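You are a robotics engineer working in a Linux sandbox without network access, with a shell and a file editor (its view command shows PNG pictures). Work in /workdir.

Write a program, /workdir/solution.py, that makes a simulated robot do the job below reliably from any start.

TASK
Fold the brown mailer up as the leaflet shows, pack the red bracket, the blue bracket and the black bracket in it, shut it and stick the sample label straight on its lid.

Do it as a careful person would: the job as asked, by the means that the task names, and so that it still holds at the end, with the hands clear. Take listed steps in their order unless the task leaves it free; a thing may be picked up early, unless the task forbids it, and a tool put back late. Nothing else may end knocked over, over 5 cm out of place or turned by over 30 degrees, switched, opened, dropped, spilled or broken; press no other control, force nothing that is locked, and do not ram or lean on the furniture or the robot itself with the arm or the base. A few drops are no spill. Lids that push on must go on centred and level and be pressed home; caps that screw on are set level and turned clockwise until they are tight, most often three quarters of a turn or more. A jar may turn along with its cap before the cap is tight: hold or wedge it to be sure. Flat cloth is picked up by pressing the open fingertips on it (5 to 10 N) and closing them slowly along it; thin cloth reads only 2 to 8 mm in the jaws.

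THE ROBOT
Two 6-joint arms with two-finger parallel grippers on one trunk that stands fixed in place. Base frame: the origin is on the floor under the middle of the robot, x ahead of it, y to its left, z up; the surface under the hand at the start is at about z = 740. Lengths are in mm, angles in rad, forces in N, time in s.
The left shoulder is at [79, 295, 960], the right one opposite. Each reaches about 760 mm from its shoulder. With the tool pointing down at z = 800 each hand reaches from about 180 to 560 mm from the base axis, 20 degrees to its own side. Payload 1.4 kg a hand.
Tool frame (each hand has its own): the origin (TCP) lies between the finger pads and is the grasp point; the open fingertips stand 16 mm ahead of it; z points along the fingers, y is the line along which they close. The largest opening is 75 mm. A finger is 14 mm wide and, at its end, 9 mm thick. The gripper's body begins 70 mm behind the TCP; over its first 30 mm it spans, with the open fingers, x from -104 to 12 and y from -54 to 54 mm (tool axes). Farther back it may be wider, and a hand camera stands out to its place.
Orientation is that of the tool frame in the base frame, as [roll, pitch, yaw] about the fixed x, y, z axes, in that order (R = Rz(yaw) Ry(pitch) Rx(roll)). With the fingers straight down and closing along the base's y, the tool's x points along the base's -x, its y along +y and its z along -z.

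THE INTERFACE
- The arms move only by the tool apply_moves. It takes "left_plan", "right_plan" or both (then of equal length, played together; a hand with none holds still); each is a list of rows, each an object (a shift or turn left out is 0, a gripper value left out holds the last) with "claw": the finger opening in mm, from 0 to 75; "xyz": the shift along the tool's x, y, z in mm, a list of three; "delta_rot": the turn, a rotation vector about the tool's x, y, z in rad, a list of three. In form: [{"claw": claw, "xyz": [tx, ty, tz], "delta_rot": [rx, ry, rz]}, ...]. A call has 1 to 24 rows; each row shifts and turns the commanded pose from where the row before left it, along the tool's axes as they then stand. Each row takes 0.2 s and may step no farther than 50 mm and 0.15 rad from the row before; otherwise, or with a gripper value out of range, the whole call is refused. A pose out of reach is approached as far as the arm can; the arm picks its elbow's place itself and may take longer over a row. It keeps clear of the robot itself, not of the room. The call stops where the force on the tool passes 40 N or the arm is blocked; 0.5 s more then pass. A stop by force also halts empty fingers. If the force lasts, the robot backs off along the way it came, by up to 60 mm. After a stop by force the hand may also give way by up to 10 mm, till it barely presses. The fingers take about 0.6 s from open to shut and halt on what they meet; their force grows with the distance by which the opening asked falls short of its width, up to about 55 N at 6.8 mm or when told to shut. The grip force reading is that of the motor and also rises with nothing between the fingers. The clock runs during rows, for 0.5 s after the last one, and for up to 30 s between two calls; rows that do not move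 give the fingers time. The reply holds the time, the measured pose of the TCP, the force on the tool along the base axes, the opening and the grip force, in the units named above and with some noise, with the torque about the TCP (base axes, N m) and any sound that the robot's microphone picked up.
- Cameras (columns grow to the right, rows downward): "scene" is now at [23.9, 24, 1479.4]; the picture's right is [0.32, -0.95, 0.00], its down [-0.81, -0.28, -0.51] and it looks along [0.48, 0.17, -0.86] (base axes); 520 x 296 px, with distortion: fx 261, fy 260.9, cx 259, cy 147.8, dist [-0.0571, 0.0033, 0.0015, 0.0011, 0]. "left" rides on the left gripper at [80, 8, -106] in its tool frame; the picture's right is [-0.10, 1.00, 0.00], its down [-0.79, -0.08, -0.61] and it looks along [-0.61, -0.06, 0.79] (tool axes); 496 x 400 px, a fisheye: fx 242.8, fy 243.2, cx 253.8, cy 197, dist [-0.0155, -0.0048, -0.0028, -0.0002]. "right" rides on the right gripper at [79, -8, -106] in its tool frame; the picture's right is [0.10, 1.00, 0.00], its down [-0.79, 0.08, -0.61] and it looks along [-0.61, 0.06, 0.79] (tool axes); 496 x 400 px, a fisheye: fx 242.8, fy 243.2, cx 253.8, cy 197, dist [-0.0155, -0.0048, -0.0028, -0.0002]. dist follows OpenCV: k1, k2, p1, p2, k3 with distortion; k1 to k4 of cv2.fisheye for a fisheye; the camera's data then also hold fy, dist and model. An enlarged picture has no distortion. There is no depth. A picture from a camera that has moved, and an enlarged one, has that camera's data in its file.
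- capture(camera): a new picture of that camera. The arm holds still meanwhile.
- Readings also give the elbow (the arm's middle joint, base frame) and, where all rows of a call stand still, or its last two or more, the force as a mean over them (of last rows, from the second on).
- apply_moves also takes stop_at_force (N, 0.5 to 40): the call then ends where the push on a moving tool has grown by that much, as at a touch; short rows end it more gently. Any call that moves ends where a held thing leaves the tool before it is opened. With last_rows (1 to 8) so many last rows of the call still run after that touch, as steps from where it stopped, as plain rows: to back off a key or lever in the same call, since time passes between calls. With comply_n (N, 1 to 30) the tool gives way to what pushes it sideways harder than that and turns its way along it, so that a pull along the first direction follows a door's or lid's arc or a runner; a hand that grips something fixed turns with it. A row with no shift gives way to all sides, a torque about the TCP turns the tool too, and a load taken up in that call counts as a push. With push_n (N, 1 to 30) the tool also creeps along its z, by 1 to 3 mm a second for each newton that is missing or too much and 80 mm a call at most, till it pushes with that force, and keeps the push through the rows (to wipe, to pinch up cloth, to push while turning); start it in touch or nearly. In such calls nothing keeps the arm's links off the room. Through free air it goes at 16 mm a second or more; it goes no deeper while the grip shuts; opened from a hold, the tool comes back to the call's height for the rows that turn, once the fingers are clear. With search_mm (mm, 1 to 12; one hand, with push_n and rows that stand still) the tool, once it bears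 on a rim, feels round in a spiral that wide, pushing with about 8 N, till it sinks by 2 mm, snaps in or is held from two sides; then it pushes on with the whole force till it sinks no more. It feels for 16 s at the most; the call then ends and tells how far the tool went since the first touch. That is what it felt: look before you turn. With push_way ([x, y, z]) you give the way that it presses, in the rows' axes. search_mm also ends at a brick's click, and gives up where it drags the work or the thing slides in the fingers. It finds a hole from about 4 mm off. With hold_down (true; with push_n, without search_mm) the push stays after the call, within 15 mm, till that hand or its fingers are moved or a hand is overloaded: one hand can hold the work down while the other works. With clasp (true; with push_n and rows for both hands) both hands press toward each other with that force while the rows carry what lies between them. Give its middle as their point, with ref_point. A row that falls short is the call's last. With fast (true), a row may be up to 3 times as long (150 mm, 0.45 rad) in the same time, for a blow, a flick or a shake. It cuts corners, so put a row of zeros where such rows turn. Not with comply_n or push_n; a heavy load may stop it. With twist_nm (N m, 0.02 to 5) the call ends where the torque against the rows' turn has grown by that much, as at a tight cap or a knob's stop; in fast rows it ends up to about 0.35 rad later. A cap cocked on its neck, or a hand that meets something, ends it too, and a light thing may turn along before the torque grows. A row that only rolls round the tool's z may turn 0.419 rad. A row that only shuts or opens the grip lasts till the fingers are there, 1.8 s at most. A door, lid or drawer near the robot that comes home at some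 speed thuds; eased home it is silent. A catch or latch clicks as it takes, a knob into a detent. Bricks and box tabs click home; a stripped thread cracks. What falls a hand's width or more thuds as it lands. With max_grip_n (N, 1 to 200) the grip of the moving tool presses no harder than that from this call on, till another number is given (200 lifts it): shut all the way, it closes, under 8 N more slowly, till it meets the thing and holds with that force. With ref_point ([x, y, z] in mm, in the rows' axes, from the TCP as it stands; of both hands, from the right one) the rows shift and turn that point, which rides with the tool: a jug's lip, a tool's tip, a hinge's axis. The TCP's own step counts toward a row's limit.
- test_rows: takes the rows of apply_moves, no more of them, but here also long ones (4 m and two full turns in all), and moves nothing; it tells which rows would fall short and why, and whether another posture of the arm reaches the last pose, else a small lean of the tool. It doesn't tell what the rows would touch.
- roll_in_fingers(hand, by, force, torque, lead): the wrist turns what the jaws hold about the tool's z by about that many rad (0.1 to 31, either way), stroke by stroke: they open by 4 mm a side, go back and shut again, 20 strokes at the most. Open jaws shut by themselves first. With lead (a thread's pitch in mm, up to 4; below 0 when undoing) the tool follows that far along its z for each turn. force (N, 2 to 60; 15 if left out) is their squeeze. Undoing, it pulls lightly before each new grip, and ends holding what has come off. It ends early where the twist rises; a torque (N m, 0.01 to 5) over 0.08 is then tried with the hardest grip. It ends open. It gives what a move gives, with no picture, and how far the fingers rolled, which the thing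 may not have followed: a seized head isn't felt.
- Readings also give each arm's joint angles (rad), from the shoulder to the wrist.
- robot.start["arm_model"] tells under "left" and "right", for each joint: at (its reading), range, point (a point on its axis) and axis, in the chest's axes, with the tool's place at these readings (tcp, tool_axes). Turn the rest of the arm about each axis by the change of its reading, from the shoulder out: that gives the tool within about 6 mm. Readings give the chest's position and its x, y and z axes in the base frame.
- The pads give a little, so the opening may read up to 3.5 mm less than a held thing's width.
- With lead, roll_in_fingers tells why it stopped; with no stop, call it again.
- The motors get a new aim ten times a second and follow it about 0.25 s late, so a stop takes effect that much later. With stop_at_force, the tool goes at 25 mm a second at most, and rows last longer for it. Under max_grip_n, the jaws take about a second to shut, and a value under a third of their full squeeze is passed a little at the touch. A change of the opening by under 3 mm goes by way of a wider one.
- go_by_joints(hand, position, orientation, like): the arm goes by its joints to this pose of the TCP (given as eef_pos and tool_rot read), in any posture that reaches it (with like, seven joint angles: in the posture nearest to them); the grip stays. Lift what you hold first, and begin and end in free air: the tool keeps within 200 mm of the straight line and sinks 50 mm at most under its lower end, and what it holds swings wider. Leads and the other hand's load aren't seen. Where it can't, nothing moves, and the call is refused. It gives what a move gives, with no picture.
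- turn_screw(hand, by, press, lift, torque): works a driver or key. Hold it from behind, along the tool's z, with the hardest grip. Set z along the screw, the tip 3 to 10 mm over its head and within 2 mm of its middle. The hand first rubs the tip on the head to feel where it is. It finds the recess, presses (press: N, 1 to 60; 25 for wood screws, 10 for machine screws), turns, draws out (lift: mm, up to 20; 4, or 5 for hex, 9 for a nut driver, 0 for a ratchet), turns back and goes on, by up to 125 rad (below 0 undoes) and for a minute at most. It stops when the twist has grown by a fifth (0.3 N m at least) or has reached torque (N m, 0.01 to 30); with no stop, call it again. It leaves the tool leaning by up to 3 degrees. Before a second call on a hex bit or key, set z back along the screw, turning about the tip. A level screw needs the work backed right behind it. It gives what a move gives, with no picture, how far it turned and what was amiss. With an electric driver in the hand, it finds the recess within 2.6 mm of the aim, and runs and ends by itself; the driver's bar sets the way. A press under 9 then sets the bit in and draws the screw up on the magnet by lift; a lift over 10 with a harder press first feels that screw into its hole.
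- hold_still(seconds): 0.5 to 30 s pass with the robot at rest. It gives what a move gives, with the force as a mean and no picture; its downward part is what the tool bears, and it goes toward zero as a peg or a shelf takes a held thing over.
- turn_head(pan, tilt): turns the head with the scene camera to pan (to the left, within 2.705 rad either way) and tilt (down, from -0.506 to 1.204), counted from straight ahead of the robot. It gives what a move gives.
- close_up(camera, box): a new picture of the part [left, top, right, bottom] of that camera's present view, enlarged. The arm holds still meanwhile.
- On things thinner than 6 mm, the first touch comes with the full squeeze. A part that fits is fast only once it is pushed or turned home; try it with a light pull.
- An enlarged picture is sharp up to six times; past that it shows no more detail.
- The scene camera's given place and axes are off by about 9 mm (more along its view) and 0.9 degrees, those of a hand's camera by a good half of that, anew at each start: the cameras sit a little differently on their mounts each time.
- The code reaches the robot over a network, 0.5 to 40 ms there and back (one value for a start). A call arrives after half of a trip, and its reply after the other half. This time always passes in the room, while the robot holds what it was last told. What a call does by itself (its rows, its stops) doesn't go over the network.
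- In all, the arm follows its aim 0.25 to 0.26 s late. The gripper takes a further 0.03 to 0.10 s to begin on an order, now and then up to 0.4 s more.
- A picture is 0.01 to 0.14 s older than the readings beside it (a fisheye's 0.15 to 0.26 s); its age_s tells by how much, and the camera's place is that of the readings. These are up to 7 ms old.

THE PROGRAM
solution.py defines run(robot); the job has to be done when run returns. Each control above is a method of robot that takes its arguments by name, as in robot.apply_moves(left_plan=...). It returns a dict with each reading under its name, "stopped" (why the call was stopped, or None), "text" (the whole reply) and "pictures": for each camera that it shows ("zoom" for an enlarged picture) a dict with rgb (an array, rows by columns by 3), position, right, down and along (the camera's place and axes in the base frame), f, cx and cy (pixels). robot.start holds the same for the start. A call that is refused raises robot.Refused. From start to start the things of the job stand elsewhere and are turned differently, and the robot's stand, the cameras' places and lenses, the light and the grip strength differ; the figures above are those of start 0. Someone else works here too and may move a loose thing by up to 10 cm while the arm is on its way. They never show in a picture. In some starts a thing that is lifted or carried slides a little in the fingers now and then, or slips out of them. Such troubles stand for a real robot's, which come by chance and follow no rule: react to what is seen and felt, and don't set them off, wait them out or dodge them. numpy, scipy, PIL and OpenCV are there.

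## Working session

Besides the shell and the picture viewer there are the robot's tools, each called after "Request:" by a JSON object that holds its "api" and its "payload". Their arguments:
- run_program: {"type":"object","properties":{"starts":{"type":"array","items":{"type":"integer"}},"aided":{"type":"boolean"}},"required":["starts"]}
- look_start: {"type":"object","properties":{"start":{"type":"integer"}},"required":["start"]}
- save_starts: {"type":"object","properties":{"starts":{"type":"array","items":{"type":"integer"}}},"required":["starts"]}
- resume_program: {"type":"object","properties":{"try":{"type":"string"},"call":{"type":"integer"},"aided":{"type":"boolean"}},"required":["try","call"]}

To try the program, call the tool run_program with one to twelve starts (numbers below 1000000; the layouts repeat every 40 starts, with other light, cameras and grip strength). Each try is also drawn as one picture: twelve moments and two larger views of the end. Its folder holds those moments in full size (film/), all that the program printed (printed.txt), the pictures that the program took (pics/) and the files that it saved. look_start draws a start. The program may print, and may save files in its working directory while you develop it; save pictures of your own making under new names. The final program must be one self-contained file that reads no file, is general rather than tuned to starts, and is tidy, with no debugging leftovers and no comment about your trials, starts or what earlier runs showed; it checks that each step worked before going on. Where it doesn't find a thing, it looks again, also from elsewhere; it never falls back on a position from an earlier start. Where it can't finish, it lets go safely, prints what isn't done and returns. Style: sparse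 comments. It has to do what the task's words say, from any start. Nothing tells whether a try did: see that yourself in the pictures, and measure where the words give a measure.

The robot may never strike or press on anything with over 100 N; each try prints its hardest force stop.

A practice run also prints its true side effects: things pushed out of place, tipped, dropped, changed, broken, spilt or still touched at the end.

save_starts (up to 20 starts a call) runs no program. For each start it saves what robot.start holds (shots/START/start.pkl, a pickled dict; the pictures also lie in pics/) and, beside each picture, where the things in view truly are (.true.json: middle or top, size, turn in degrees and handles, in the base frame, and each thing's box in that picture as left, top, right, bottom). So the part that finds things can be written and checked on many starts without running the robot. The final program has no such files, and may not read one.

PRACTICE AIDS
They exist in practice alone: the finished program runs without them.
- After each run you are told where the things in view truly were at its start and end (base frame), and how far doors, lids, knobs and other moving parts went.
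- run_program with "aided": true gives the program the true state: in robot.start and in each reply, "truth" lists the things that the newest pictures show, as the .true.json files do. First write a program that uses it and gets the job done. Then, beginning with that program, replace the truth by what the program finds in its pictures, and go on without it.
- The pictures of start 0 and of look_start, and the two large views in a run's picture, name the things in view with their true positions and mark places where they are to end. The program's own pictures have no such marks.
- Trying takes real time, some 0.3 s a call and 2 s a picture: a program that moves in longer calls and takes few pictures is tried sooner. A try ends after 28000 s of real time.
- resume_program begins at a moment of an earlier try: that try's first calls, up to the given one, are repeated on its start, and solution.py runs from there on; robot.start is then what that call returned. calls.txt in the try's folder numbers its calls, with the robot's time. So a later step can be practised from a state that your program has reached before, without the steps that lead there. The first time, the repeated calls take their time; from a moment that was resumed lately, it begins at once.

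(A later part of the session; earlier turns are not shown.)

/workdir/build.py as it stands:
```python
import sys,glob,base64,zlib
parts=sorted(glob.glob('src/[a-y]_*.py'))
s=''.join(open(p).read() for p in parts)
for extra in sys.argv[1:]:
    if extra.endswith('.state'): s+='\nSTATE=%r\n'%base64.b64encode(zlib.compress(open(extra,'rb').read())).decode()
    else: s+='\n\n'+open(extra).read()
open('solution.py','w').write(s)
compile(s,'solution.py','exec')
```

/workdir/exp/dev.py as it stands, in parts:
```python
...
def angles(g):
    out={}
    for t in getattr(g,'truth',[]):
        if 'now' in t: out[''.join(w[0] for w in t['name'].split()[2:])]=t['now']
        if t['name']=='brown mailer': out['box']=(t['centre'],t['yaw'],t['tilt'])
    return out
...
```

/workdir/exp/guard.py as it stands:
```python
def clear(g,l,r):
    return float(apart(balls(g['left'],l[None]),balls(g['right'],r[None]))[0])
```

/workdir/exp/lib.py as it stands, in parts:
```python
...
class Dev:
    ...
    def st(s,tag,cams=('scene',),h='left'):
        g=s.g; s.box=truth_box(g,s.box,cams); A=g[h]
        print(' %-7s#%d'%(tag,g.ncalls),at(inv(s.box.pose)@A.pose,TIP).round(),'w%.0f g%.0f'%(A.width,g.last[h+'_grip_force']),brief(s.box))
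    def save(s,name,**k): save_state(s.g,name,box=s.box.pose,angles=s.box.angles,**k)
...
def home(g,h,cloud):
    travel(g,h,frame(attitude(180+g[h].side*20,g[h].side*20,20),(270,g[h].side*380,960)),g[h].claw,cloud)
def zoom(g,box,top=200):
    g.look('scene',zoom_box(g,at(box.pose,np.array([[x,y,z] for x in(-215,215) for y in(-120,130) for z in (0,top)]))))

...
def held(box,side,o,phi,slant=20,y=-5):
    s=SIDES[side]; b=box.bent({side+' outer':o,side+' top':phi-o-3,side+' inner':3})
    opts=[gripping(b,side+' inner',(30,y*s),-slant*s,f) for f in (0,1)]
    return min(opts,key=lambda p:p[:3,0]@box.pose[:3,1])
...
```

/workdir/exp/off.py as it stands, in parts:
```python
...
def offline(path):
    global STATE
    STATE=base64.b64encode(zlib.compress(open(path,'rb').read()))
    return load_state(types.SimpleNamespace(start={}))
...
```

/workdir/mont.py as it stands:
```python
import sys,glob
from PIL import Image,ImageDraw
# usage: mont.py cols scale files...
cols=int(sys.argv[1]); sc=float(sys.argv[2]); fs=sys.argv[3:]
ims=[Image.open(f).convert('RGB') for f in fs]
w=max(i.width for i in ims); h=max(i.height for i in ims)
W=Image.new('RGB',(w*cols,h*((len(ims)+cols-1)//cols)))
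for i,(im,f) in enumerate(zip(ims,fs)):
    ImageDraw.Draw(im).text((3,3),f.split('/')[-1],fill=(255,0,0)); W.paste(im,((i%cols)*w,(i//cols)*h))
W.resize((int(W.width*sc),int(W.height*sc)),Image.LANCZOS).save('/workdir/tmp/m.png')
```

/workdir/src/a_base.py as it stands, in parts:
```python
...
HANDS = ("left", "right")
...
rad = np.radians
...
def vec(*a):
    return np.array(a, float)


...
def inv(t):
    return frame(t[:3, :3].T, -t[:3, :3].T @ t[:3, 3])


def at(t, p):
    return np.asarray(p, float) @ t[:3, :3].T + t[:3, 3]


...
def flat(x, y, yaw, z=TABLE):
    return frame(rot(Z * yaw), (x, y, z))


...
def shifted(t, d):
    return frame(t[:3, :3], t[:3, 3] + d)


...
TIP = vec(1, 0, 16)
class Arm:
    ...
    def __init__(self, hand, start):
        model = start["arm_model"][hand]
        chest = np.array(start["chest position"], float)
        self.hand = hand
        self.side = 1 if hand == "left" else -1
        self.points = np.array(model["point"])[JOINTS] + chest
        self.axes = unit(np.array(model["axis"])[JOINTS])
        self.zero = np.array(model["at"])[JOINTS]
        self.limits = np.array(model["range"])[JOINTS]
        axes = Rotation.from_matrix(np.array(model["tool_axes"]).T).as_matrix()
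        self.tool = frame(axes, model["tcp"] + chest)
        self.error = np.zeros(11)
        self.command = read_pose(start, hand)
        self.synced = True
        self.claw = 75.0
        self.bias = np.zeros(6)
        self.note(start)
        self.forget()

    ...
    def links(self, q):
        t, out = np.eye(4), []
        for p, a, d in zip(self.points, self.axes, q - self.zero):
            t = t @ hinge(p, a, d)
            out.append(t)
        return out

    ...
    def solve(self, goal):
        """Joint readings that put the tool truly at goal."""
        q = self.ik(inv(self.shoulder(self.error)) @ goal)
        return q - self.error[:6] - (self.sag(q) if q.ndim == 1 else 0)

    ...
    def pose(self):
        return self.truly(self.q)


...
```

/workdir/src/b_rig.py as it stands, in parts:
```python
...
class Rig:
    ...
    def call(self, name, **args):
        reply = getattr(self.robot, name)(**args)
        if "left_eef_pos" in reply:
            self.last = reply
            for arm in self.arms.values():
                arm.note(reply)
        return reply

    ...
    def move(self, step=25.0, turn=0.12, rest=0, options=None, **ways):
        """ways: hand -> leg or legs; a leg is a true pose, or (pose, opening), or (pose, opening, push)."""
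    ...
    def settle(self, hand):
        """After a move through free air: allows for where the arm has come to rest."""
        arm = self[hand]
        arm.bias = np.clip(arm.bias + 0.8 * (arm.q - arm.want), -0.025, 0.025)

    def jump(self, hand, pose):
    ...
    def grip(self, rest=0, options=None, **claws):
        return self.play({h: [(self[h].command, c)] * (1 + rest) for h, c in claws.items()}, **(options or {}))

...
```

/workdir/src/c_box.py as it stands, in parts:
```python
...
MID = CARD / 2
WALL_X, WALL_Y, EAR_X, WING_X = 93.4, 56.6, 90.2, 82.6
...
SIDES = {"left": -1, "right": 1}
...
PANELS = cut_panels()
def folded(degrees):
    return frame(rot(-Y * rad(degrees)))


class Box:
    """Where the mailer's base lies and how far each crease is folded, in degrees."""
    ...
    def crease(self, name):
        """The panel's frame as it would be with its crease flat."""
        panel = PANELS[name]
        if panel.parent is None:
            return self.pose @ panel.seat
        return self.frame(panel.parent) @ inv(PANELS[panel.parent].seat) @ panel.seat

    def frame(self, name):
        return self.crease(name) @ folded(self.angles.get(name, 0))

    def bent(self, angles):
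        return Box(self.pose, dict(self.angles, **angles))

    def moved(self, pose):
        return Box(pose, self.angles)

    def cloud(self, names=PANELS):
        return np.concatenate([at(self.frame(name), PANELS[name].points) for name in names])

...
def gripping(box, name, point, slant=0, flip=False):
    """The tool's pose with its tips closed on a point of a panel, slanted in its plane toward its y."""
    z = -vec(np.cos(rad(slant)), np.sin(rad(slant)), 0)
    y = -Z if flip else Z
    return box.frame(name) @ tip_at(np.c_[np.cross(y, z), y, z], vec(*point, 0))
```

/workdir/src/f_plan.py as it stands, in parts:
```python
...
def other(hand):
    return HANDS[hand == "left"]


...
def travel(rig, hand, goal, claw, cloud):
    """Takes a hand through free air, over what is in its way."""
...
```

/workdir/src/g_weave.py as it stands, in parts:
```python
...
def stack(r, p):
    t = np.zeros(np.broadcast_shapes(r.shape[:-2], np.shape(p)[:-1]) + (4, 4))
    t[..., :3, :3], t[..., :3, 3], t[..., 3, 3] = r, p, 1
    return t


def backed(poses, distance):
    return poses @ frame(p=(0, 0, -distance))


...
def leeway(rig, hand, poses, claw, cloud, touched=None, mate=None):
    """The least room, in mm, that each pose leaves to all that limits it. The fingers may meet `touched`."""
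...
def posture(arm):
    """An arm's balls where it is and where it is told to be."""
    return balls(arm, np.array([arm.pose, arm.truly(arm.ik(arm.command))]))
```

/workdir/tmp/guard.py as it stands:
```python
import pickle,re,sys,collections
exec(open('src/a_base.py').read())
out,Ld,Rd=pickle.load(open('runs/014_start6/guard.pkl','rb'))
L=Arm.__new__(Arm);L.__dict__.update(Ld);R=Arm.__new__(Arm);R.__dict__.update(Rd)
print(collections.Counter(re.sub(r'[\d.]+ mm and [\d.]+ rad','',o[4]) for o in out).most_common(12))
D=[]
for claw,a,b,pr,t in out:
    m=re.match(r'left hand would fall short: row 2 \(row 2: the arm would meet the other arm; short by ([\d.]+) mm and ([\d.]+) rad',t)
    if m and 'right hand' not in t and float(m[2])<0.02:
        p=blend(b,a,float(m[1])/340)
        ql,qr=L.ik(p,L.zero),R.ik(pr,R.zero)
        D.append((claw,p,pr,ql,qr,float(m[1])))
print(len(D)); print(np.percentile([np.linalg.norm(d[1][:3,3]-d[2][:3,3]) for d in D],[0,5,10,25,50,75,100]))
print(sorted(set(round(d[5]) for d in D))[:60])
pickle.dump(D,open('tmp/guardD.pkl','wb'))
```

Request:
{"api": "resume_program", "payload": {"try": "086_start6", "call": 437, "aided": true}}

```text
start 6: the program ran to its end; ended at 682 s after 37 calls; force stops 0; side effects: none; picture: runs/087_start6/film.png
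truly, at the start (base frame, mm): brown mailer middle [451.0, 53.0, 741.0], turned -86.0 degrees; red bracket middle [473.0, -246.0, 758.0], turned -1.0 degrees; brown mailer inside top [455.0, 53.0, 743.0], turned -86.0 degrees; blue bracket middle [364.0, -201.0, 758.0], turned 106.0 degrees; black bracket middle [401.0, -269.0, 758.0], turned -48.0 degrees; sample label middle [614.0, -165.0, 815.0], turned -74.0 degrees; brown mailer front wall middle [367.0, 46.0, 741.0], turned to 0.0 degrees (shut 90.0, open 0.0); brown mailer right front ear middle [376.0, -68.0, 741.0], turned to -0.0 degrees (shut 90.0, open 0.0); brown mailer right inner wall middle [466.0, -134.0, 741.0], turned to 0.0 degrees (shut 90.0, open 0.0); brown mailer left front ear middle [359.0, 161.0, 741.0], turned to -0.0 degrees (shut 90.0, open 0.0); pallet bracket middle [420.0, -373.0, 762.0], turned -93.0 degrees; brown mailer right wall top middle [463.0, -102.0, 741.0], turned to 0.0 degrees (shut 90.0, open 0.0); brown mailer right outer wall middle [461.0, -70.0, 741.0], turned to -0.0 degrees (shut 90.0, open 0.0); pallet bracket middle [420.0, -427.0, 762.0], turned -90.0 degrees; brown mailer left outer wall middle [442.0, 175.0, 741.0], turned to -0.0 degrees (shut 90.0, open 0.0); pallet bracket middle [520.0, -373.0, 762.0], turned -88.0 degrees
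truly, at the end (base frame, mm): brown mailer middle [415.0, 164.0, 741.0], turned -95.0 degrees; red bracket middle [473.0, -246.0, 758.0], turned -1.0 degrees; sample label middle [614.0, -165.0, 815.0], turned -74.0 degrees; brown mailer left wall top middle [424.0, 253.0, 800.0], turned to 80.1 degrees (shut 90.0, open 0.0); brown mailer left inner wall middle [423.0, 250.0, 772.0], turned to 99.1 degrees (shut 90.0, open 0.0); brown mailer left outer wall middle [424.0, 257.0, 771.0], turned to 89.5 degrees (shut 90.0, open 0.0); brown mailer left front ear middle [389.0, 257.0, 772.0], turned to 89.4 degrees (shut 90.0, open 0.0); brown mailer front wall middle [356.0, 169.0, 770.0], turned to 84.0 degrees (shut 90.0, open 0.0); brown mailer right inner wall middle [407.0, 78.0, 772.0], turned to 100.7 degrees (shut 90.0, open 0.0); brown mailer right outer wall middle [406.0, 70.0, 771.0], turned to 89.6 degrees (shut 90.0, open 0.0); brown mailer right front ear middle [372.0, 77.0, 772.0], turned to 89.5 degrees (shut 90.0, open 0.0); brown mailer right wall top middle [406.0, 74.0, 800.0], turned to 78.5 degrees (shut 90.0, open 0.0); brown mailer back wall middle [474.0, 158.0, 771.0], turned to 84.0 degrees (shut 90.0, open 0.0); brown mailer left lid wing middle [493.0, 260.0, 855.0], turned to -0.4 degrees (shut 90.0, open 0.0); brown mailer lid middle [483.0, 157.0, 854.0], turned to 0.4 degrees (shut 90.0, open 0.0); brown mailer right lid wing middle [476.0, 54.0, 855.0], turned to -7.7 degrees (shut 90.0, open 0.0)
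truly, parts that move: brown mailer front wall turns from 90 (shut) to 0 (open) degrees: 0 at the start, 0 to 84.1 on the way, 84 at the end; brown mailer right front ear turns from 90 (shut) to 0 (open) degrees: -0 at the start, -0 to 89.5 on the way, 89.5 at the end; brown mailer right inner wall turns from 90 (shut) to 0 (open) degrees: 0 at the start, 0 to 100.7 on the way, 100.7 at the end; brown mailer left front ear turns from 90 (shut) to 0 (open) degrees: -0 at the start, -5.6 to 129.8 on the way, 89.4 at the end; brown mailer right wall top turns from 90 (shut) to 0 (open) degrees: 0 at the start, 0 to 78.5 on the way, 78.5 at the end; brown mailer right outer wall turns from 90 (shut) to 0 (open) degrees: -0 at the start, -0 to 89.6 on the way, 89.6 at the end; brown mailer left outer wall turns from 90 (shut) to 0 (open) degrees: -0 at the start, -0 to 90.4 on the way, 89.5 at the end; brown mailer right back ear turns from 90 (shut) to 0 (open) degrees: 89.5 at the start, 89.4 to 89.5 on the way, 89.4 at the end
 96,44   #445 o89 t63 i3 ears 89 89 walls 83 83 w50 g0 [0. 3. 2.]
 96,44   #447 o87 t79 i6 ears 89 89 walls 83 83 w50 g1 [-5.  2.  0.]
 96,44   #449 o90 t84 i12 ears 90 90 walls 84 84 w51 g0 [-4. -1. -0.]
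 96,44   #451 o90 t88 i16 ears 90 90 walls 84 84 w54 g0 [-2. -1.  2.]
 96,32   #453 o90 t89 i38 ears 90 90 walls 84 84 w49 g0 [-2. -1. -2.]
 96,20   #455 o90 t90 i52 ears 90 90 walls 84 84 w40 g0 [ 1. -1. -0.]
 96,12   #457 o89 t87 i73 ears 89 89 walls 84 84 w28 g0 [ 1. -0.  0.]
 96,10   #459 o89 t77 i91 ears 89 89 walls 84 84 w18 g4 [1. 0. 2.]
STATE hooked call 459
  [461] stopped in row 3 (left hand): the held thing left the tool
  [463] heard: click, click | stopped in row 5 (left hand): the held thing left the tool
 97,14   #465 o90 t80 i100 ears 90 90 walls 84 84 w12 g1 [  2. -13. -10.]
 100,20  #467 o90 t80 i99 ears 89 89 walls 84 84 w51 g0 [-8. -3. -4.]
STATE side call 467
  [468] left hand out of reach, approached as far as the arm can: row 3 (row 3: the arm would meet the other arm; short by 9.0 mm and 0.0 rad)
  [469] left hand out of reach, approached as far as the arm can: row 1 (row 1: the arm would meet the other arm; short by 25.0 mm and 0.017 rad)
  [470] right hand out of reach, approached as far as the arm can: row 2 (row 2: the arm would meet the other arm; short by 6.0 mm and 0.017 rad)
  [471] right hand out of reach, approached as far as the arm can: row 1 (row 1: the arm would meet the other arm; short by 37.0 mm and 0.035 rad)
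 done   #473 [-88.  -0.  37.] w51 g0 (417 165 -95 t0) front=84 back=84 lo=90 lt=80 li=99 lfe=89 lbe=89 ro=90 rt=78 ri=101 rfe=90 rbe=89 rw=-8
STATE tray call 474
```

```bash
cd /workdir
cat >> exp/lib.py <<'EOF'
def lid_attitudes(box,side,slants=(0,15,30,45,60),swings=(-10,0,10,20)):
    "fingers pointing inward along the lid's plane, closing across it"
    s=SIDES[side]; L=box.frame('lid')[:3,:3]; up,n=L[:,0],L[:,2]; out=s*box.pose[:3,0]; R=[]; info=[]
    for a in slants:
        for b in swings:
            z0=-out*np.cos(rad(a))-up*np.sin(rad(a)); z=z0*np.cos(rad(b))-n*np.sin(rad(b)); y=n*np.cos(rad(b))+z0*np.sin(rad(b))
            for f in (1,-1): R.append(np.c_[np.cross(y*f,z),y*f,z]); info.append((a,b,f))
    return np.array(R),info
def fold_way(box,name,R,where,r):
    "where: a point of the box near the crease that gives the place along it"
    C=box.crease(name); y=at(inv(C),where)[1]; f=np.sign(R[:,:,1]@C[:3,2]); way=[]
    lead=R@vec(1,0,16)+R[:,:,1]*f[:,None]*29.5
    for w,off in ((0,22),(0,7),(20,7),(45,7),(70,8),(95,7),(115,7),(130,6)):
        F=C@folded(w); way.append((stack(R,at(F,(r,y,-off))-lead),F[:3,2],w))
    way.append((stack(R,at(C,(8-r,y,MID))-R@vec(1,0,16)),0*Z,175))
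    return way
def plan_fold(g,side,box,name,u,x,r,mate):
    R,info=lid_attitudes(box,side); s=SIDES[side]; L=box.frame('lid')
    way=fold_way(box,name,R,at(L,(u,-s*x,0)),r); rest=box.cloud([n for n in PANELS if n not in (name,'lid')]); free=99
    for P,push,w in way: free=np.minimum(free,leeway(g,side,P,50,rest if w<175 else box.cloud([n for n in PANELS if n not in (name,'lid',side+' wing')]),None,mate))
    free=np.minimum(free,leeway(g,side,backed(way[0][0],45),50,box.cloud(),None,mate))
    return way,free,info
def plan_hold(g,side,box,u,mate):
    R,info=lid_attitudes(box,side,swings=(0,)); s=SIDES[side]
    P=stack(R,at(box.frame('lid'),(u,-s*(WING_X-12),0))-R@TIP); rest=box.cloud([n for n in PANELS if n not in (side+' wing','lid')])
    return P,np.minimum(leeway(g,side,P,40,rest,None,mate),leeway(g,side,backed(P,70),40,box.cloud(),None,mate)),info
EOF
python3 - <<'EOF'
exec(open('/workdir/exp/off.py').read()); exec(open('/workdir/exp/lib.py').read())
g,e=offline('/workdir/runs/087_start6/tray.state'); b0=Box(e['box'],e['angles'])
def best(free,info): return [(info[k],round(float(free[k]))) for k in np.argsort(-free)[:4]]
for B in (b0.pose,flat(380,100,rad(-90)),flat(380,0,rad(-90))):
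  b=b0.moved(B); print(B[:2,3])
  for side in HANDS:
    print(side,'hold',best(*plan_hold(g,side,b,55,None)[1:]))
    print('  tuck',best(*plan_fold(g,side,b,'tuck',110,45,40,None)[1:]))
    print('  wing',best(*plan_fold(g,side,b.bent({'tuck':98}),side+' wing',62,82,36,None)[1:]))
EOF
```

```text
[417. 165.]
left hold [((60, 0, 1), -24), ((60, 0, -1), -28), ((45, 0, 1), -44), ((45, 0, -1), -48)]
  tuck [((60, 20, -1), 19), ((60, 20, 1), 11), ((45, 20, -1), 10), ((30, 20, -1), 7)]
  wing [((30, 20, 1), 16), ((45, 20, 1), 8), ((60, 20, 1), 1), ((60, 10, 1), -4)]
right hold [((15, 0, 1), 13), ((30, 0, 1), 13), ((0, 0, 1), 4), ((45, 0, 1), 3)]
  tuck [((30, 10, 1), 10), ((45, 20, 1), 10), ((15, 0, 1), 8), ((30, 20, 1), 6)]
  wing [((0, 0, 1), 6), ((0, 10, 1), 5), ((0, 20, 1), 2), ((0, -10, 1), 2)]
[380. 100.]
left hold [((45, 0, 1), 19), ((30, 0, 1), 19), ((60, 0, 1), 19), ((30, 0, -1), 13)]
  tuck [((60, 20, -1), 19), ((45, 10, -1), 14), ((60, 10, 1), 12), ((60, 20, 1), 11)]
  wing [((30, 10, 1), 18), ((15, 10, 1), 17), ((30, 20, 1), 16), ((45, 20, 1), 8)]
right hold [((15, 0, 1), 13), ((30, 0, 1), 13), ((0, 0, 1), 4), ((45, 0, 1), 3)]
  tuck [((60, 20, 1), 19), ((30, 0, 1), 14), ((45, 10, 1), 14), ((30, 10, 1), 10)]
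  wing [((0, 0, 1), 6), ((0, 10, 1), 5), ((0, 20, 1), 2), ((45, -10, -1), 1)]
[380.   0.]
left hold [((15, 0, -1), 19), ((45, 0, 1), 19), ((30, 0, -1), 19), ((30, 0, 1), 19)]
  tuck [((60, 20, -1), 19), ((30, 0, -1), 15), ((45, 10, -1), 14), ((45, 0, 1), 14)]
  wing [((30, 0, 1), 20), ((45, 0, 1), 8), ((45, 10, 1), 8), ((0, 20, -1), 2)]
right hold [((60, 0, -1), 17), ((15, 0, 1), 13), ((30, 0, -1), 13), ((45, 0, -1), 13)]
  tuck [((60, 20, 1), 19), ((60, 10, 1), 16), ((30, 0, 1), 14), ((45, 10, 1), 14)]
  wing [((30, 0, -1), 13), ((45, 0, -1), 8), ((0, 10, 1), 5), ((0, 20, 1), 2)]
```

```bash
cd /workdir; cat >> exp/lib.py <<'EOF'
def do_hold(d,side):
    g=d.g; P,free,info=plan_hold(g,side,d.box,55,posture(g[other(side)])); k=np.argmax(free); print('hold',info[k],free[k])
    travel(g,side,backed(P[k],70),40,d.box.cloud()); g.move(step=8,rest=1,**{side:P[k]}); g.settle(side); g.move(rest=1,**{side:P[k]}); g.grip(rest=1,**{side:0}); d.st('hold',(side,'scene'),side)
def do_fold(d,side,name,u,x,r,claw=0,forces=(0,3,5,3,2,2,2,2,0)):
    g=d.g; h=other(side); way,free,info=plan_fold(g,side,d.box,name,u,x,r,posture(g[h])); k=np.argmax(free); print(name,info[k],free[k])
    travel(g,side,backed(way[0][0][k],45),50,d.box.cloud()); g.move(step=8,rest=1,**{side:way[0][0][k]}); g.settle(side); H=g[h].aim
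    for (P,push,w),f in zip(way[1:],forces[1:]):
        g.move(step=5,rest=1,**{side:(P[k],50,push*f),h:(H,0,-push*f)})
        if w in (20,45,95,130,175): d.st('w%d'%w,(side,),side)
    g.grip(rest=1,**{side:claw}); g.call('hold_still',seconds=6); d.st('pinch',(side,'scene'),side); zoom(g,d.box)
def let_go(d,side):
    g=d.g; g.grip(**{side:60}); g.move(step=10,**{side:backed(g[side].aim,70)}); d.st('free',(side,'scene'),side)
EOF
cat > exp/e46.py <<'EOF'
def run(robot):
    d=Dev(robot); g=d.g; box=d.box; out=box.pose[:3,0]
    g.jump('right',shifted(g['right'].pose,Z*15+out*12)); g.move(right=shifted(g['right'].aim,Z*90+out*60)); 
    g.jump('left',shifted(g['left'].pose,Z*15)); g.move(left=backed(g['left'].aim,60)); home(g,'left',box.cloud()); home(g,'right',box.cloud()); d.st('tray',('scene',)); zoom(g,d.box); d.save('tray')
    do_hold(d,'right'); d.save('held')
    do_fold(d,'left','tuck',110,45,40); let_go(d,'left'); d.save('tuck')
    do_fold(d,'left','left wing',62,82,36); d.save('wing')
EOF
python3 build.py exp/dev.py runs/087_start6/tray.state exp/guard.py exp/lib.py exp/e46.py
```

```text
(no output)
```

Request:
{"api": "resume_program", "payload": {"try": "087_start6", "call": 474, "aided": true}}

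```text
start 6: the program ran to its end; ended at 768 s after 60 calls; force stops 0; side effects: sample box lid is still touched; sample box right dust is still touched; picture: runs/088_start6/film.png
truly, at the start (base frame, mm): brown mailer middle [451.0, 53.0, 741.0], turned -86.0 degrees; red bracket middle [473.0, -246.0, 758.0], turned -1.0 degrees; brown mailer inside top [455.0, 53.0, 743.0], turned -86.0 degrees; blue bracket middle [364.0, -201.0, 758.0], turned 106.0 degrees; black bracket middle [401.0, -269.0, 758.0], turned -48.0 degrees; sample label middle [614.0, -165.0, 815.0], turned -74.0 degrees; brown mailer front wall middle [367.0, 46.0, 741.0], turned to 0.0 degrees (shut 90.0, open 0.0); brown mailer right front ear middle [376.0, -68.0, 741.0], turned to -0.0 degrees (shut 90.0, open 0.0); brown mailer right inner wall middle [466.0, -134.0, 741.0], turned to 0.0 degrees (shut 90.0, open 0.0); brown mailer left front ear middle [359.0, 161.0, 741.0], turned to -0.0 degrees (shut 90.0, open 0.0); pallet bracket middle [420.0, -373.0, 762.0], turned -93.0 degrees; brown mailer right wall top middle [463.0, -102.0, 741.0], turned to 0.0 degrees (shut 90.0, open 0.0); brown mailer right outer wall middle [461.0, -70.0, 741.0], turned to -0.0 degrees (shut 90.0, open 0.0); pallet bracket middle [420.0, -427.0, 762.0], turned -90.0 degrees; brown mailer left outer wall middle [442.0, 175.0, 741.0], turned to -0.0 degrees (shut 90.0, open 0.0); pallet bracket middle [520.0, -373.0, 762.0], turned -88.0 degrees
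truly, at the end (base frame, mm): brown mailer middle [412.0, 165.0, 742.0], turned -94.0 degrees; red bracket middle [473.0, -246.0, 758.0], turned -1.0 degrees; brown mailer inside top [416.0, 165.0, 743.0], turned -94.0 degrees; blue bracket middle [364.0, -201.0, 758.0], turned 106.0 degrees; black bracket middle [401.0, -269.0, 758.0], turned -48.0 degrees; sample label middle [614.0, -165.0, 815.0], turned -74.0 degrees; brown mailer right lid wing middle [474.0, 58.0, 855.0], turned to -0.4 degrees (shut 90.0, open 0.0); brown mailer left lid wing middle [489.0, 264.0, 855.0], turned to -1.5 degrees (shut 90.0, open 0.0); brown mailer left wall top middle [419.0, 255.0, 800.0], turned to 80.1 degrees (shut 90.0, open 0.0); brown mailer lid middle [481.0, 161.0, 854.0], turned to -0.5 degrees (shut 90.0, open 0.0); brown mailer right wall top middle [406.0, 75.0, 801.0], turned to 78.5 degrees (shut 90.0, open 0.0); brown mailer right back ear middle [441.0, 73.0, 772.0], turned to 89.5 degrees (shut 90.0, open 0.0); brown mailer left inner wall middle [418.0, 251.0, 772.0], turned to 99.1 degrees (shut 90.0, open 0.0); brown mailer left outer wall middle [419.0, 258.0, 771.0], turned to 89.5 degrees (shut 90.0, open 0.0); brown mailer right inner wall middle [406.0, 79.0, 773.0], turned to 100.7 degrees (shut 90.0, open 0.0); brown mailer right outer wall middle [406.0, 72.0, 771.0], turned to 89.6 degrees (shut 90.0, open 0.0)
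truly, parts that move: brown mailer front wall turns from 90 (shut) to 0 (open) degrees: 0 at the start, 0 to 84.1 on the way, 83.9 at the end; brown mailer right front ear turns from 90 (shut) to 0 (open) degrees: -0 at the start, -0 to 89.5 on the way, 89.5 at the end; brown mailer right inner wall turns from 90 (shut) to 0 (open) degrees: 0 at the start, 0 to 100.7 on the way, 100.7 at the end; brown mailer left front ear turns from 90 (shut) to 0 (open) degrees: -0 at the start, -0 to 90 on the way, 89.4 at the end; brown mailer right wall top turns from 90 (shut) to 0 (open) degrees: 0 at the start, 0 to 78.5 on the way, 78.5 at the end; brown mailer right outer wall turns from 90 (shut) to 0 (open) degrees: -0 at the start, -0 to 89.6 on the way, 89.6 at the end; brown mailer left outer wall turns from 90 (shut) to 0 (open) degrees: -0 at the start, -0 to 90.4 on the way, 89.5 at the end; brown mailer left inner wall turns from 90 (shut) to 0 (open) degrees: -1.4 at the start, -1.4 to 108 on the way, 99.1 at the end
03. -159.  205.] w50 g0 (417 165 -95 t0) front=84 back=84 lo=90 lt=80 li=99 lfe=89 lbe=89 ro=90 rt=78 ri=101 rfe=90 rbe=89 rw=-8
STATE tray call 482
hold (15, 0, 1) 13.45850944519043
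 hold   #488 [ 71.  66. 113.] w2 g54 (419 165 -95 t1) front=84 back=84 lo=90 lt=80 li=99 lfe=89 lbe=89 ro=90 rt=78 ri=101 rfe=90 rbe=90
STATE held call 488
tuck (60, 20, -1) 18.50493621826172
 w20    #493 [-43.  92. 215.] w50 g0 (421 165 -90 t2) front=84 back=84 lid=3 tuck=14 lo=90 lt=80 li=99 lfe=89 lbe=89 ro=90 rt=78 ri=101 rfe=90 rbe=90 rw=4
 w45    #495 [-44.  97. 213.] w50 g0 (411 166 -90 t1) front=84 back=84 lid=3 tuck=13 lo=90 lt=80 li=99 lfe=89 lbe=89 ro=90 rt=78 ri=101 rfe=90 rbe=90 rw=3
 w95    #498 [-45. 103. 213.] w50 g0 (409 168 -91 t1) front=84 back=84 lid=2 tuck=13 lo=90 lt=80 li=99 lfe=89 lbe=89 ro=90 rt=78 ri=101 rfe=90 rbe=90 rw=2
 w130   #501 [-52. 118. 214.] w50 g0 (416 170 -95 t1) front=84 back=84 tuck=4 lo=90 lt=80 li=99 lfe=89 lbe=89 ro=90 rt=78 ri=101 rfe=90 rbe=90
 w175   #503 [-52. 133. 211.] w50 g0 (415 171 -96 t2) front=84 back=84 tuck=-10 lo=90 lt=80 li=99 lfe=89 lbe=89 ro=90 rt=78 ri=101 rfe=90 rbe=90
 pinch  #507 [-49. 122. 195.] w0 g40 (414 171 -97 t5) front=84 back=84 lid=2 tuck=-18 lo=90 lt=80 li=99 lfe=89 lbe=89 ro=90 rt=78 ri=101 rfe=90 rbe=90
 free   #512 [-53. 111. 212.] w60 g0 (390 172 -88 t1) front=84 back=84 tuck=12 lo=90 lt=80 li=99 lfe=89 lbe=89 ro=90 rt=78 ri=101 rfe=90 rbe=90 rw=3
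STATE tuck call 512
left wing (30, 20, 1) 16.058063507080078
  [514] the left forearm leant on something, up to 31 N | stopped in row 18 (left hand): the arm was blocked
 w20    #519 [-130.    8.  121.] w50 g0 (442 168 -97 t2) front=84 back=84 tuck=12 lo=90 lt=80 li=99 lfe=89 lbe=89 ro=90 rt=78 ri=101 rfe=90 rbe=90
 w45    #521 [-123.   15.  124.] w50 g0 (431 170 -95 t2) front=84 back=84 tuck=12 lo=90 lt=80 li=99 lfe=89 lbe=89 ro=90 rt=78 ri=101 rfe=90 rbe=90
 w95    #524 [-97.  38. 127.] w50 g0 (406 171 -92 t0) front=84 back=84 tuck=12 lo=90 lt=80 li=99 lfe=89 lbe=89 ro=90 rt=78 ri=101 rfe=90 rbe=90
 w130   #527 [-83.  40. 127.] w50 g0 (410 169 -94 t1) front=84 back=84 tuck=12 lo=90 lt=80 li=99 lfe=89 lbe=89 lw=-2 ro=90 rt=78 ri=101 rfe=90 rbe=90 rw=-2
 w175   #529 [-70.  40. 122.] w50 g0 (414 166 -94 t1) front=84 back=84 tuck=12 lo=90 lt=80 li=99 lfe=89 lbe=89 ro=90 rt=78 ri=101 rfe=90 rbe=90
 pinch  #533 [-68.  40. 121.] w0 g29 (414 166 -94 t0) front=84 back=84 tuck=12 lo=90 lt=80 li=99 lfe=89 lbe=89 ro=90 rt=78 ri=101 rfe=90 rbe=90
STATE wing call 534
```

```bash
cd /workdir; ls runs/088_start6/pics | grep png | tr '\n' ' '; P=runs/088_start6/pics; python3 mont.py 4 0.8 $(ls $P/*.png | sed -n '2p;5p;6p;8p;9p;11p;12p;15p')
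```

```text
540_zoom.png 547_scene.png 548_zoom.png 553_right.png 554_scene.png 559_left.png 561_left.png 564_left.png 567_left.png 569_left.png 572_left.png 573_scene.png 574_zoom.png 577_left.png 578_scene.png 585_left.png 587_left.png 590_left.png 593_left.png 595_left.png 598_left.png 599_scene.png 600_zoom.png 
```

View /workdir/tmp/m.png

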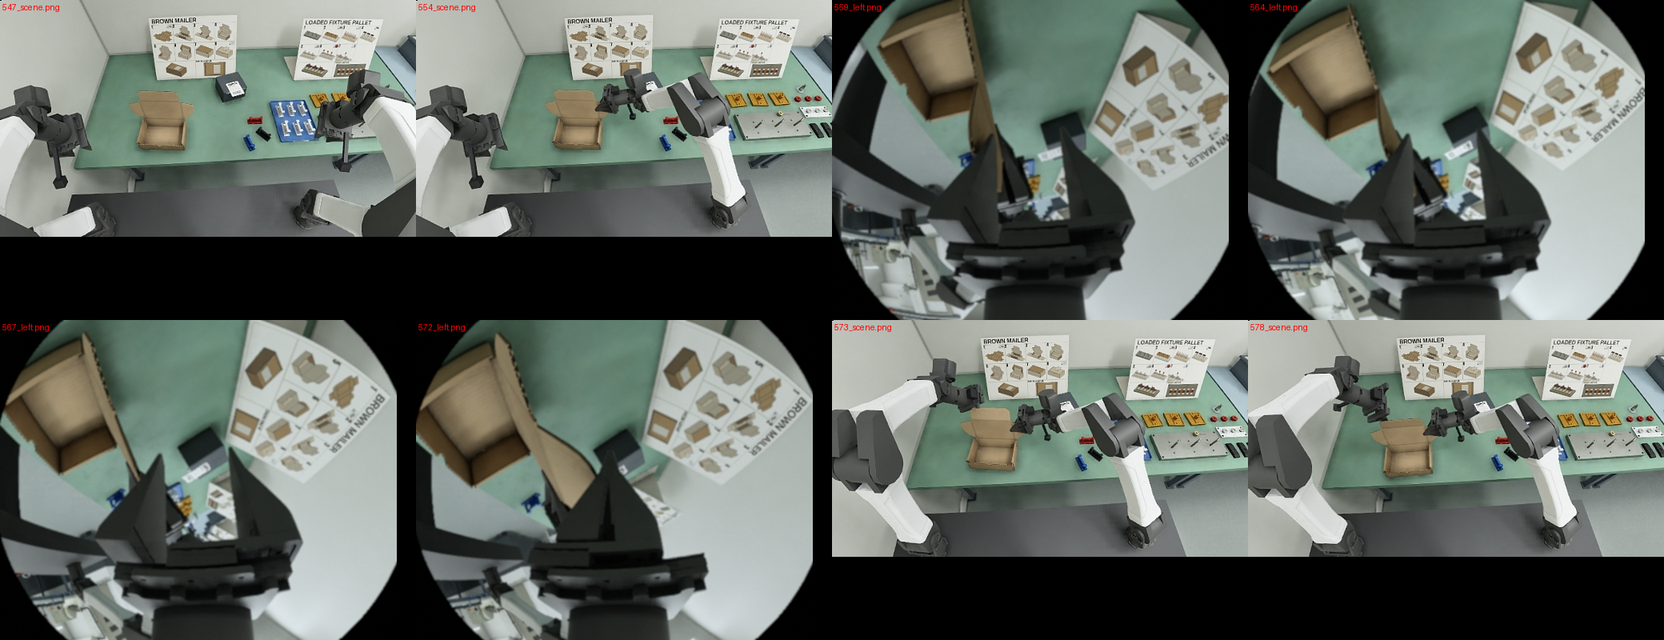

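```bash
cd /workdir; python3 - <<'EOF'
exec(open('/workdir/exp/off.py').read()); exec(open('/workdir/exp/lib.py').read())
import json
g,e=offline('/workdir/runs/088_start6/held.state'); b=Box(e['box'],e['angles']); A=g['left']
way,free,info=plan_fold(g,'left',b,'tuck',110,45,40,None); k=info.index((60,20,-1))
for P,push,w in way:
    q=A.solve(P[k]); L=A.links(q); print(w,at(inv(b.pose)@P[k],TIP).round(),q,[at(L[i],A.points[i]).round() for i in (2,3,4)])
g2,e=offline('/workdir/runs/088_start6/tuck.state')
j=json.load(open('runs/088_start6/pics/547_scene.json'))
M=np.c_[j['right'],j['down'],j['along']]
for uv in ((90,207),(137,69),(300,72)):
    d=M@vec((uv[0]-j['cx'])/j['f'],(uv[1]-j['cy'])/j['f'],1); p=np.array(j['position']); print(uv,p+d*(740-p[2])/d[2])
for n in ('559','561','564','567','569'):
    j=json.load(open('runs/088_start6/pics/%s_left.json'%n)); print(n,j['position'],j['along'])
for P,push,w in way: print(w,at(P[k],(80,8,-106)))
EOF
sed -n 489,515p runs/088_start6/calls.txt | tr '\n' ';'; python3 mont.py 2 1.5 runs/088_start6/pics/574_zoom.png runs/088_start6/pics/573_scene.png
```

```text
0 [-50. 127. 212.] [ 0.09  0.66  1.04  1.15  1.05 -1.4 ] [array([ 240.,  284., 1169.]), array([ 490.,  261., 1197.]), array([ 549.,  255., 1137.])]
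0 [-50. 112. 214.] [ 0.09  0.58  1.16  1.11  1.05 -1.4 ] [array([ 225.,  285., 1180.]), array([ 475.,  262., 1198.]), array([ 534.,  256., 1139.])]
20 [-50.  98. 215.] [ 0.09  0.52  1.25  1.08  1.05 -1.4 ] [array([ 210.,  286., 1189.]), array([ 461.,  263., 1200.]), array([ 520.,  257., 1140.])]
45 [-50.  82. 210.] [ 0.09  0.45  1.38  1.02  1.05 -1.4 ] [array([ 194.,  288., 1198.]), array([ 445.,  264., 1194.]), array([ 504.,  258., 1135.])]
70 [-50.  69. 199.] [ 0.09  0.4   1.49  0.96  1.05 -1.39] [array([ 182.,  289., 1203.]), array([ 432.,  265., 1183.]), array([ 491.,  259., 1124.])]
95 [-50.  62. 182.] [ 0.09  0.38  1.59  0.88  1.05 -1.39] [array([ 177.,  289., 1205.]), array([ 425.,  265., 1166.]), array([ 484.,  260., 1107.])]
115 [-50.  62. 168.] [ 0.09  0.39  1.63  0.83  1.05 -1.39] [array([ 179.,  289., 1205.]), array([ 425.,  265., 1152.]), array([ 483.,  260., 1093.])]
130 [-50.  65. 157.] [ 0.09  0.41  1.65  0.79  1.05 -1.39] [array([ 184.,  288., 1202.]), array([ 428.,  265., 1141.]), array([ 487.,  260., 1082.])]
175 [-45.  69. 137.] [ 0.11  0.44  1.68  0.72  1.05 -1.38] [array([ 192.,  286., 1199.]), array([ 431.,  260., 1121.]), array([ 490.,  254., 1062.])]
(90, 207) [313.69 515.18 740.  ]
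(137, 69) [969.93 512.67 740.  ]
(300, 72) [ 910.87 -236.96  740.  ]
559 [500.9, 335.8, 1016.7] [0.0642, -0.9285, -0.3658]
561 [493.7, 337.3, 1014.6] [0.0826, -0.9273, -0.365]
564 [491.1, 338.9, 1010.9] [0.1231, -0.93, -0.3466]
567 [509.3, 339.2, 1008.2] [0.1635, -0.9302, -0.3286]
569 [521.2, 337.9, 1002.7] [0.1814, -0.9336, -0.309]
0 [ 532.16  333.62 1017.57]
0 [ 517.28  334.82 1019.01]
20 [ 503.28  335.94 1020.34]
45 [ 486.53  337.29 1015.18]
70 [ 473.96  338.3  1004.3 ]
95 [466.7  338.88 987.21]
115 [466.6  338.89 973.11]
130 [470.27 338.6  962.15]
175 [473.22 333.3  942.11]
489 706.0 s apply_moves;490 707.9 s apply_moves;491 709.2 s apply_moves;492 710.5 s apply_moves;493 710.6 s capture;494 712.1 s apply_moves;495 712.1 s capture;496 713.7 s apply_moves;497 715.2 s apply_moves;498 715.2 s capture;499 716.6 s apply_moves;500 717.9 s apply_moves;501 717.9 s capture;502 719.7 s apply_moves;503 719.7 s capture;504 721.0 s apply_moves;505 727.5 s hold_still;506 727.5 s capture;507 727.5 s capture;508 727.6 s close_up;509 728.7 s apply_moves;510 730.8 s apply_moves;511 730.8 s capture;512 730.9 s capture;513 737.0 s apply_moves;514 741.0 s apply_moves;515 746.3 s apply_moves;
```

View /workdir/tmp/m.png

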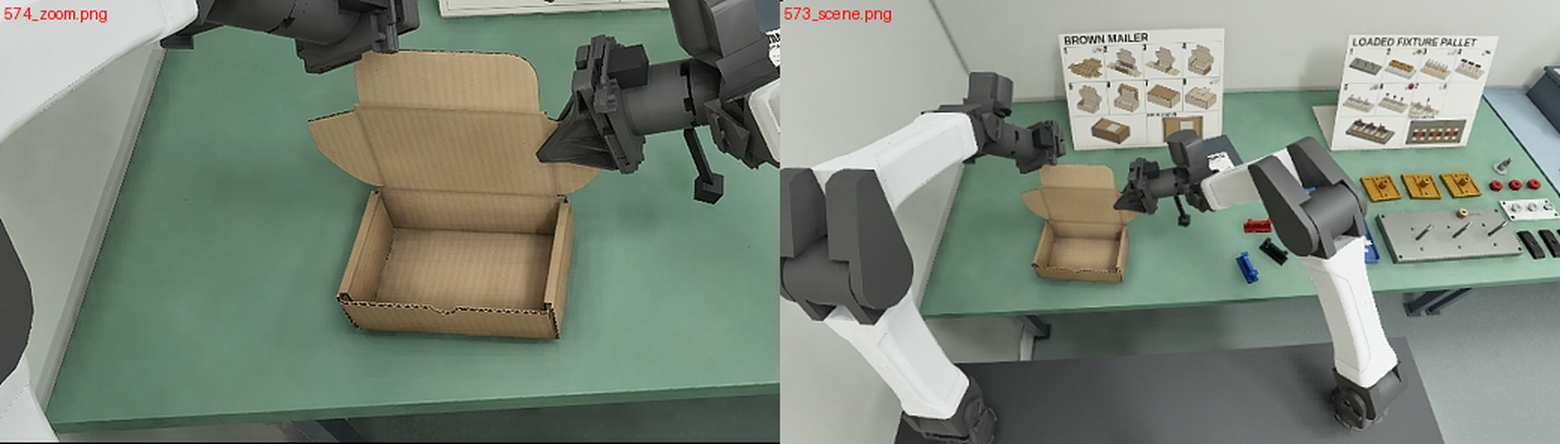

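```bash
cd /workdir
cat >> exp/lib.py <<'EOF'
def plan_break(g,side,box,name,points,slants,mate,last=65):
    opts=[(p,a,f) for p in points for a in slants for f in (0,1)]; rest=box.cloud([n for n in PANELS if n!=name]); way=[]; free=99
    for w in (box.angles[name],20,42,last):
        b=box.bent({name:w}); P=np.array([gripping(b,name,*o) for o in opts]); way.append(P)
        free=np.minimum(free,leeway(g,side,P,30 if len(way) in (1,3) else 3,rest,None,mate))
    for P in (way[0],way[2]): free=np.minimum(free,leeway(g,side,backed(P,50),30,rest,None,mate))
    return way,free,opts
def do_break(d,side,name):
    g=d.g; s=SIDES[side]
    if name=='tuck': way,free,opts=plan_break(g,side,d.box,name,[(30,-s*52)],[-s*a for a in (20,35,50,65,80)],posture(g[other(side)]))
    else: way,free,opts=plan_break(g,side,d.box,name,[(24,y*s) for y in (-10,0,8)],[s*a for a in (0,15,30,45,60)],posture(g[other(side)]))
    k=np.argmax(free); print(name,opts[k],free[k])
    travel(g,side,backed(way[0][k],50),30,d.box.cloud()); g.move(step=8,rest=1,**{side:way[0][k]}); g.settle(side); g.move(rest=1,**{side:way[0][k]}); g.grip(rest=1,**{side:0})
    g.move(step=5,turn=0.08,rest=3,**{side:[P[k] for P in way[1:]]}); d.st('bent',(side,'scene'),side)
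    g.move(step=5,turn=0.08,**{side:way[2][k]}); g.grip(**{side:30}); g.move(step=10,**{side:backed(way[2][k],50)}); d.st('free',(side,'scene'),side)
EOF
cat > exp/e47.py <<'EOF'
def run(robot):
    d=Dev(robot); g=d.g; box=d.box
    g.move(step=10,rest=2,right=flat(395,40,rad(-90))@inv(box.pose)@g['right'].aim); d.st('moved'); d.save('held')
    do_break(d,'left','tuck'); d.save('tuckb'); f=(0,0,0.5,1,2,2.5,3,3,0)
    do_fold(d,'left','tuck',110,45,38,0,f); let_go(d,'left'); d.save('tuck')
    do_break(d,'left','left wing'); do_fold(d,'left','left wing',62,82,35,0,np.array(f)*0.7); d.save('wing')
EOF
sed -i 's/    for (P,push,w),f in zip(way\[1:\],forces\[1:\]):/    for (P,push,w),f in zip(way[1:],forces[1:]):\n        if w<d.box.angles[name]-25 and w<45: continue/' exp/lib.py
python3 build.py exp/dev.py runs/088_start6/held.state exp/guard.py exp/lib.py exp/e47.py
```

```text
(no output)
```

Request:
{"api": "resume_program", "payload": {"try": "088_start6", "call": 488, "aided": true}}

```text
start 6: the program ran to its end; ended at 798 s after 70 calls; force stops 0; side effects: sample box lid is still touched; sample box flap is still touched; sample box right dust is still touched; sample box left dust is still touched; picture: runs/089_start6/film.png
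truly, at the start (base frame, mm): brown mailer middle [451.0, 53.0, 741.0], turned -86.0 degrees; red bracket middle [473.0, -246.0, 758.0], turned -1.0 degrees; brown mailer inside top [455.0, 53.0, 743.0], turned -86.0 degrees; blue bracket middle [364.0, -201.0, 758.0], turned 106.0 degrees; black bracket middle [401.0, -269.0, 758.0], turned -48.0 degrees; sample label middle [614.0, -165.0, 815.0], turned -74.0 degrees; brown mailer front wall middle [367.0, 46.0, 741.0], turned to 0.0 degrees (shut 90.0, open 0.0); brown mailer right front ear middle [376.0, -68.0, 741.0], turned to -0.0 degrees (shut 90.0, open 0.0); brown mailer right inner wall middle [466.0, -134.0, 741.0], turned to 0.0 degrees (shut 90.0, open 0.0); brown mailer left front ear middle [359.0, 161.0, 741.0], turned to -0.0 degrees (shut 90.0, open 0.0); pallet bracket middle [420.0, -373.0, 762.0], turned -93.0 degrees; brown mailer right wall top middle [463.0, -102.0, 741.0], turned to 0.0 degrees (shut 90.0, open 0.0); brown mailer right outer wall middle [461.0, -70.0, 741.0], turned to -0.0 degrees (shut 90.0, open 0.0); pallet bracket middle [420.0, -427.0, 762.0], turned -90.0 degrees; brown mailer left outer wall middle [442.0, 175.0, 741.0], turned to -0.0 degrees (shut 90.0, open 0.0); pallet bracket middle [520.0, -373.0, 762.0], turned -88.0 degrees
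truly, at the end (base frame, mm): brown mailer middle [403.0, 25.0, 742.0], turned -92.0 degrees; red bracket middle [473.0, -246.0, 758.0], turned -1.0 degrees; brown mailer inside top [407.0, 25.0, 744.0], turned -92.0 degrees; blue bracket middle [364.0, -201.0, 758.0], turned 106.0 degrees; black bracket middle [401.0, -269.0, 758.0], turned -48.0 degrees; sample label middle [614.0, -165.0, 815.0], turned -74.0 degrees; brown mailer right lid wing middle [470.0, -80.0, 855.0], turned to 1.1 degrees (shut 90.0, open 0.0); brown mailer left lid wing middle [454.0, 107.0, 857.0], turned to 86.8 degrees (shut 90.0, open 0.0); brown mailer lid middle [473.0, 24.0, 854.0], turned to 0.1 degrees (shut 90.0, open 0.0); brown mailer tuck flap middle [473.0, 24.0, 883.0], turned to 172.0 degrees (shut 90.0, open 0.0); brown mailer right wall top middle [401.0, -65.0, 801.0], turned to 78.5 degrees (shut 90.0, open 0.0); brown mailer right back ear middle [436.0, -66.0, 772.0], turned to 89.5 degrees (shut 90.0, open 0.0); brown mailer left wall top middle [407.0, 116.0, 801.0], turned to 80.1 degrees (shut 90.0, open 0.0); brown mailer right inner wall middle [401.0, -61.0, 773.0], turned to 100.6 degrees (shut 90.0, open 0.0); brown mailer right outer wall middle [401.0, -68.0, 772.0], turned to 89.6 degrees (shut 90.0, open 0.0); brown mailer left inner wall middle [406.0, 112.0, 773.0], turned to 99.1 degrees (shut 90.0, open 0.0)
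truly, parts that move: brown mailer front wall turns from 90 (shut) to 0 (open) degrees: 0 at the start, 0 to 84 on the way, 83.9 at the end; brown mailer right front ear turns from 90 (shut) to 0 (open) degrees: -0 at the start, -0 to 89.5 on the way, 89.5 at the end; brown mailer right inner wall turns from 90 (shut) to 0 (open) degrees: 0 at the start, 0 to 100.7 on the way, 100.6 at the end; brown mailer left front ear turns from 90 (shut) to 0 (open) degrees: -0 at the start, -0 to 89.4 on the way, 89.4 at the end; brown mailer right wall top turns from 90 (shut) to 0 (open) degrees: 0 at the start, 0 to 78.5 on the way, 78.5 at the end; brown mailer right outer wall turns from 90 (shut) to 0 (open) degrees: -0 at the start, -0 to 89.6 on the way, 89.6 at the end; brown mailer left outer wall turns from 90 (shut) to 0 (open) degrees: -0 at the start, -0 to 89.5 on the way, 89.5 at the end; brown mailer left wall top turns from 90 (shut) to 0 (open) degrees: 80.1 at the start, 80.1 to 80.1 on the way, 80.1 at the end
 back=84 tuck=31 lo=90 lt=80 li=99 lfe=89 lbe=89 ro=90 rt=78 ri=101 rfe=90 rbe=90
STATE tuckb call 502
tuck (60, 20, -1) 19.147724151611328
 w20    #507 [-50.  97. 212.] w49 g0 (395 41 -90 t0) front=84 back=84 tuck=31 lo=90 lt=80 li=99 lfe=89 lbe=89 ro=90 rt=78 ri=101 rfe=90 rbe=90
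 w45    #509 [-49.  90. 210.] w49 g0 (393 40 -89 t0) front=84 back=84 tuck=34 lo=90 lt=80 li=99 lfe=89 lbe=89 ro=90 rt=78 ri=101 rfe=90 rbe=90
 w95    #512 [-53.  76. 198.] w49 g0 (393 39 -90 t1) front=84 back=84 tuck=63 lo=90 lt=80 li=99 lfe=89 lbe=89 ro=90 rt=78 ri=101 rfe=90 rbe=90
 w130   #515 [-55.  78. 168.] w49 g0 (391 40 -91 t2) front=84 back=84 tuck=120 lo=90 lt=80 li=99 lfe=89 lbe=89 ro=90 rt=78 ri=101 rfe=90 rbe=90
 w175   #517 [-50.  79. 156.] w49 g0 (392 39 -91 t3) front=84 back=84 lid=3 tuck=142 lo=90 lt=80 li=99 lfe=89 lbe=89 ro=90 rt=78 ri=101 rfe=90 rbe=90
 pinch  #521 [-51.  65. 154.] w8 g54 (404 31 -87 t1) front=84 back=84 lid=7 tuck=172 lo=90 lt=80 li=99 lfe=89 lbe=89 ro=90 rt=78 ri=101 rfe=90 rbe=90 rw=3
 free   #526 [-84.  42. 199.] w61 g0 (404 36 -91 t0) front=84 back=84 tuck=172 lo=90 lt=80 li=99 lfe=89 lbe=89 ro=90 rt=78 ri=101 rfe=90 rbe=90
STATE tuck call 526
left wing ((24, -8), -45, 1) 17.364748001098633
 bent   #533 [-91.  48. 136.] w2 g55 (401 38 -91 t0) front=84 back=84 tuck=172 lo=90 lt=80 li=99 lfe=89 lbe=89 lw=65 ro=90 rt=78 ri=101 rfe=90 rbe=90
 free   #538 [-126.   36.  173.] w30 g0 (401 38 -91 t1) front=84 back=84 tuck=172 lo=90 lt=80 li=99 lfe=89 lbe=89 lw=31 ro=90 rt=78 ri=101 rfe=90 rbe=90
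left wing (45, 0, 1) 18.34143422710779
 w20    #543 [-118.   96.  118.] w50 g0 (398 38 -91 t0) front=84 back=84 tuck=172 lo=90 lt=80 li=99 lfe=89 lbe=89 lw=31 ro=90 rt=78 ri=101 rfe=90 rbe=90
 w45    #545 [-113.   83.  119.] w50 g0 (397 38 -91 t0) front=84 back=84 tuck=172 lo=90 lt=80 li=99 lfe=89 lbe=89 lw=36 ro=90 rt=78 ri=101 rfe=90 rbe=90
 w95    #548 [-87.  70. 122.] w50 g0 (397 38 -90 t0) front=84 back=84 tuck=172 lo=90 lt=80 li=99 lfe=89 lbe=89 lw=84 ro=90 rt=78 ri=101 rfe=90 rbe=90
 w130   #551 [-74.  72. 122.] w50 g0 (397 37 -92 t1) front=84 back=84 tuck=172 lo=90 lt=80 li=99 lfe=89 lbe=89 lw=118 ro=90 rt=78 ri=101 rfe=90 rbe=90
 w175   #553 [-69.  56. 117.] w50 g1 (408 34 -93 t0) front=84 back=84 tuck=172 lo=90 lt=80 li=99 lfe=89 lbe=89 lw=118 ro=90 rt=78 ri=101 rfe=90 rbe=90
 pinch  #557 [-87.  69. 114.] w0 g41 (405 26 -92 t1) front=84 back=84 tuck=172 lo=90 lt=80 li=99 lfe=89 lbe=89 lw=87 ro=90 rt=78 ri=101 rfe=90 rbe=90
STATE wing call 558
```

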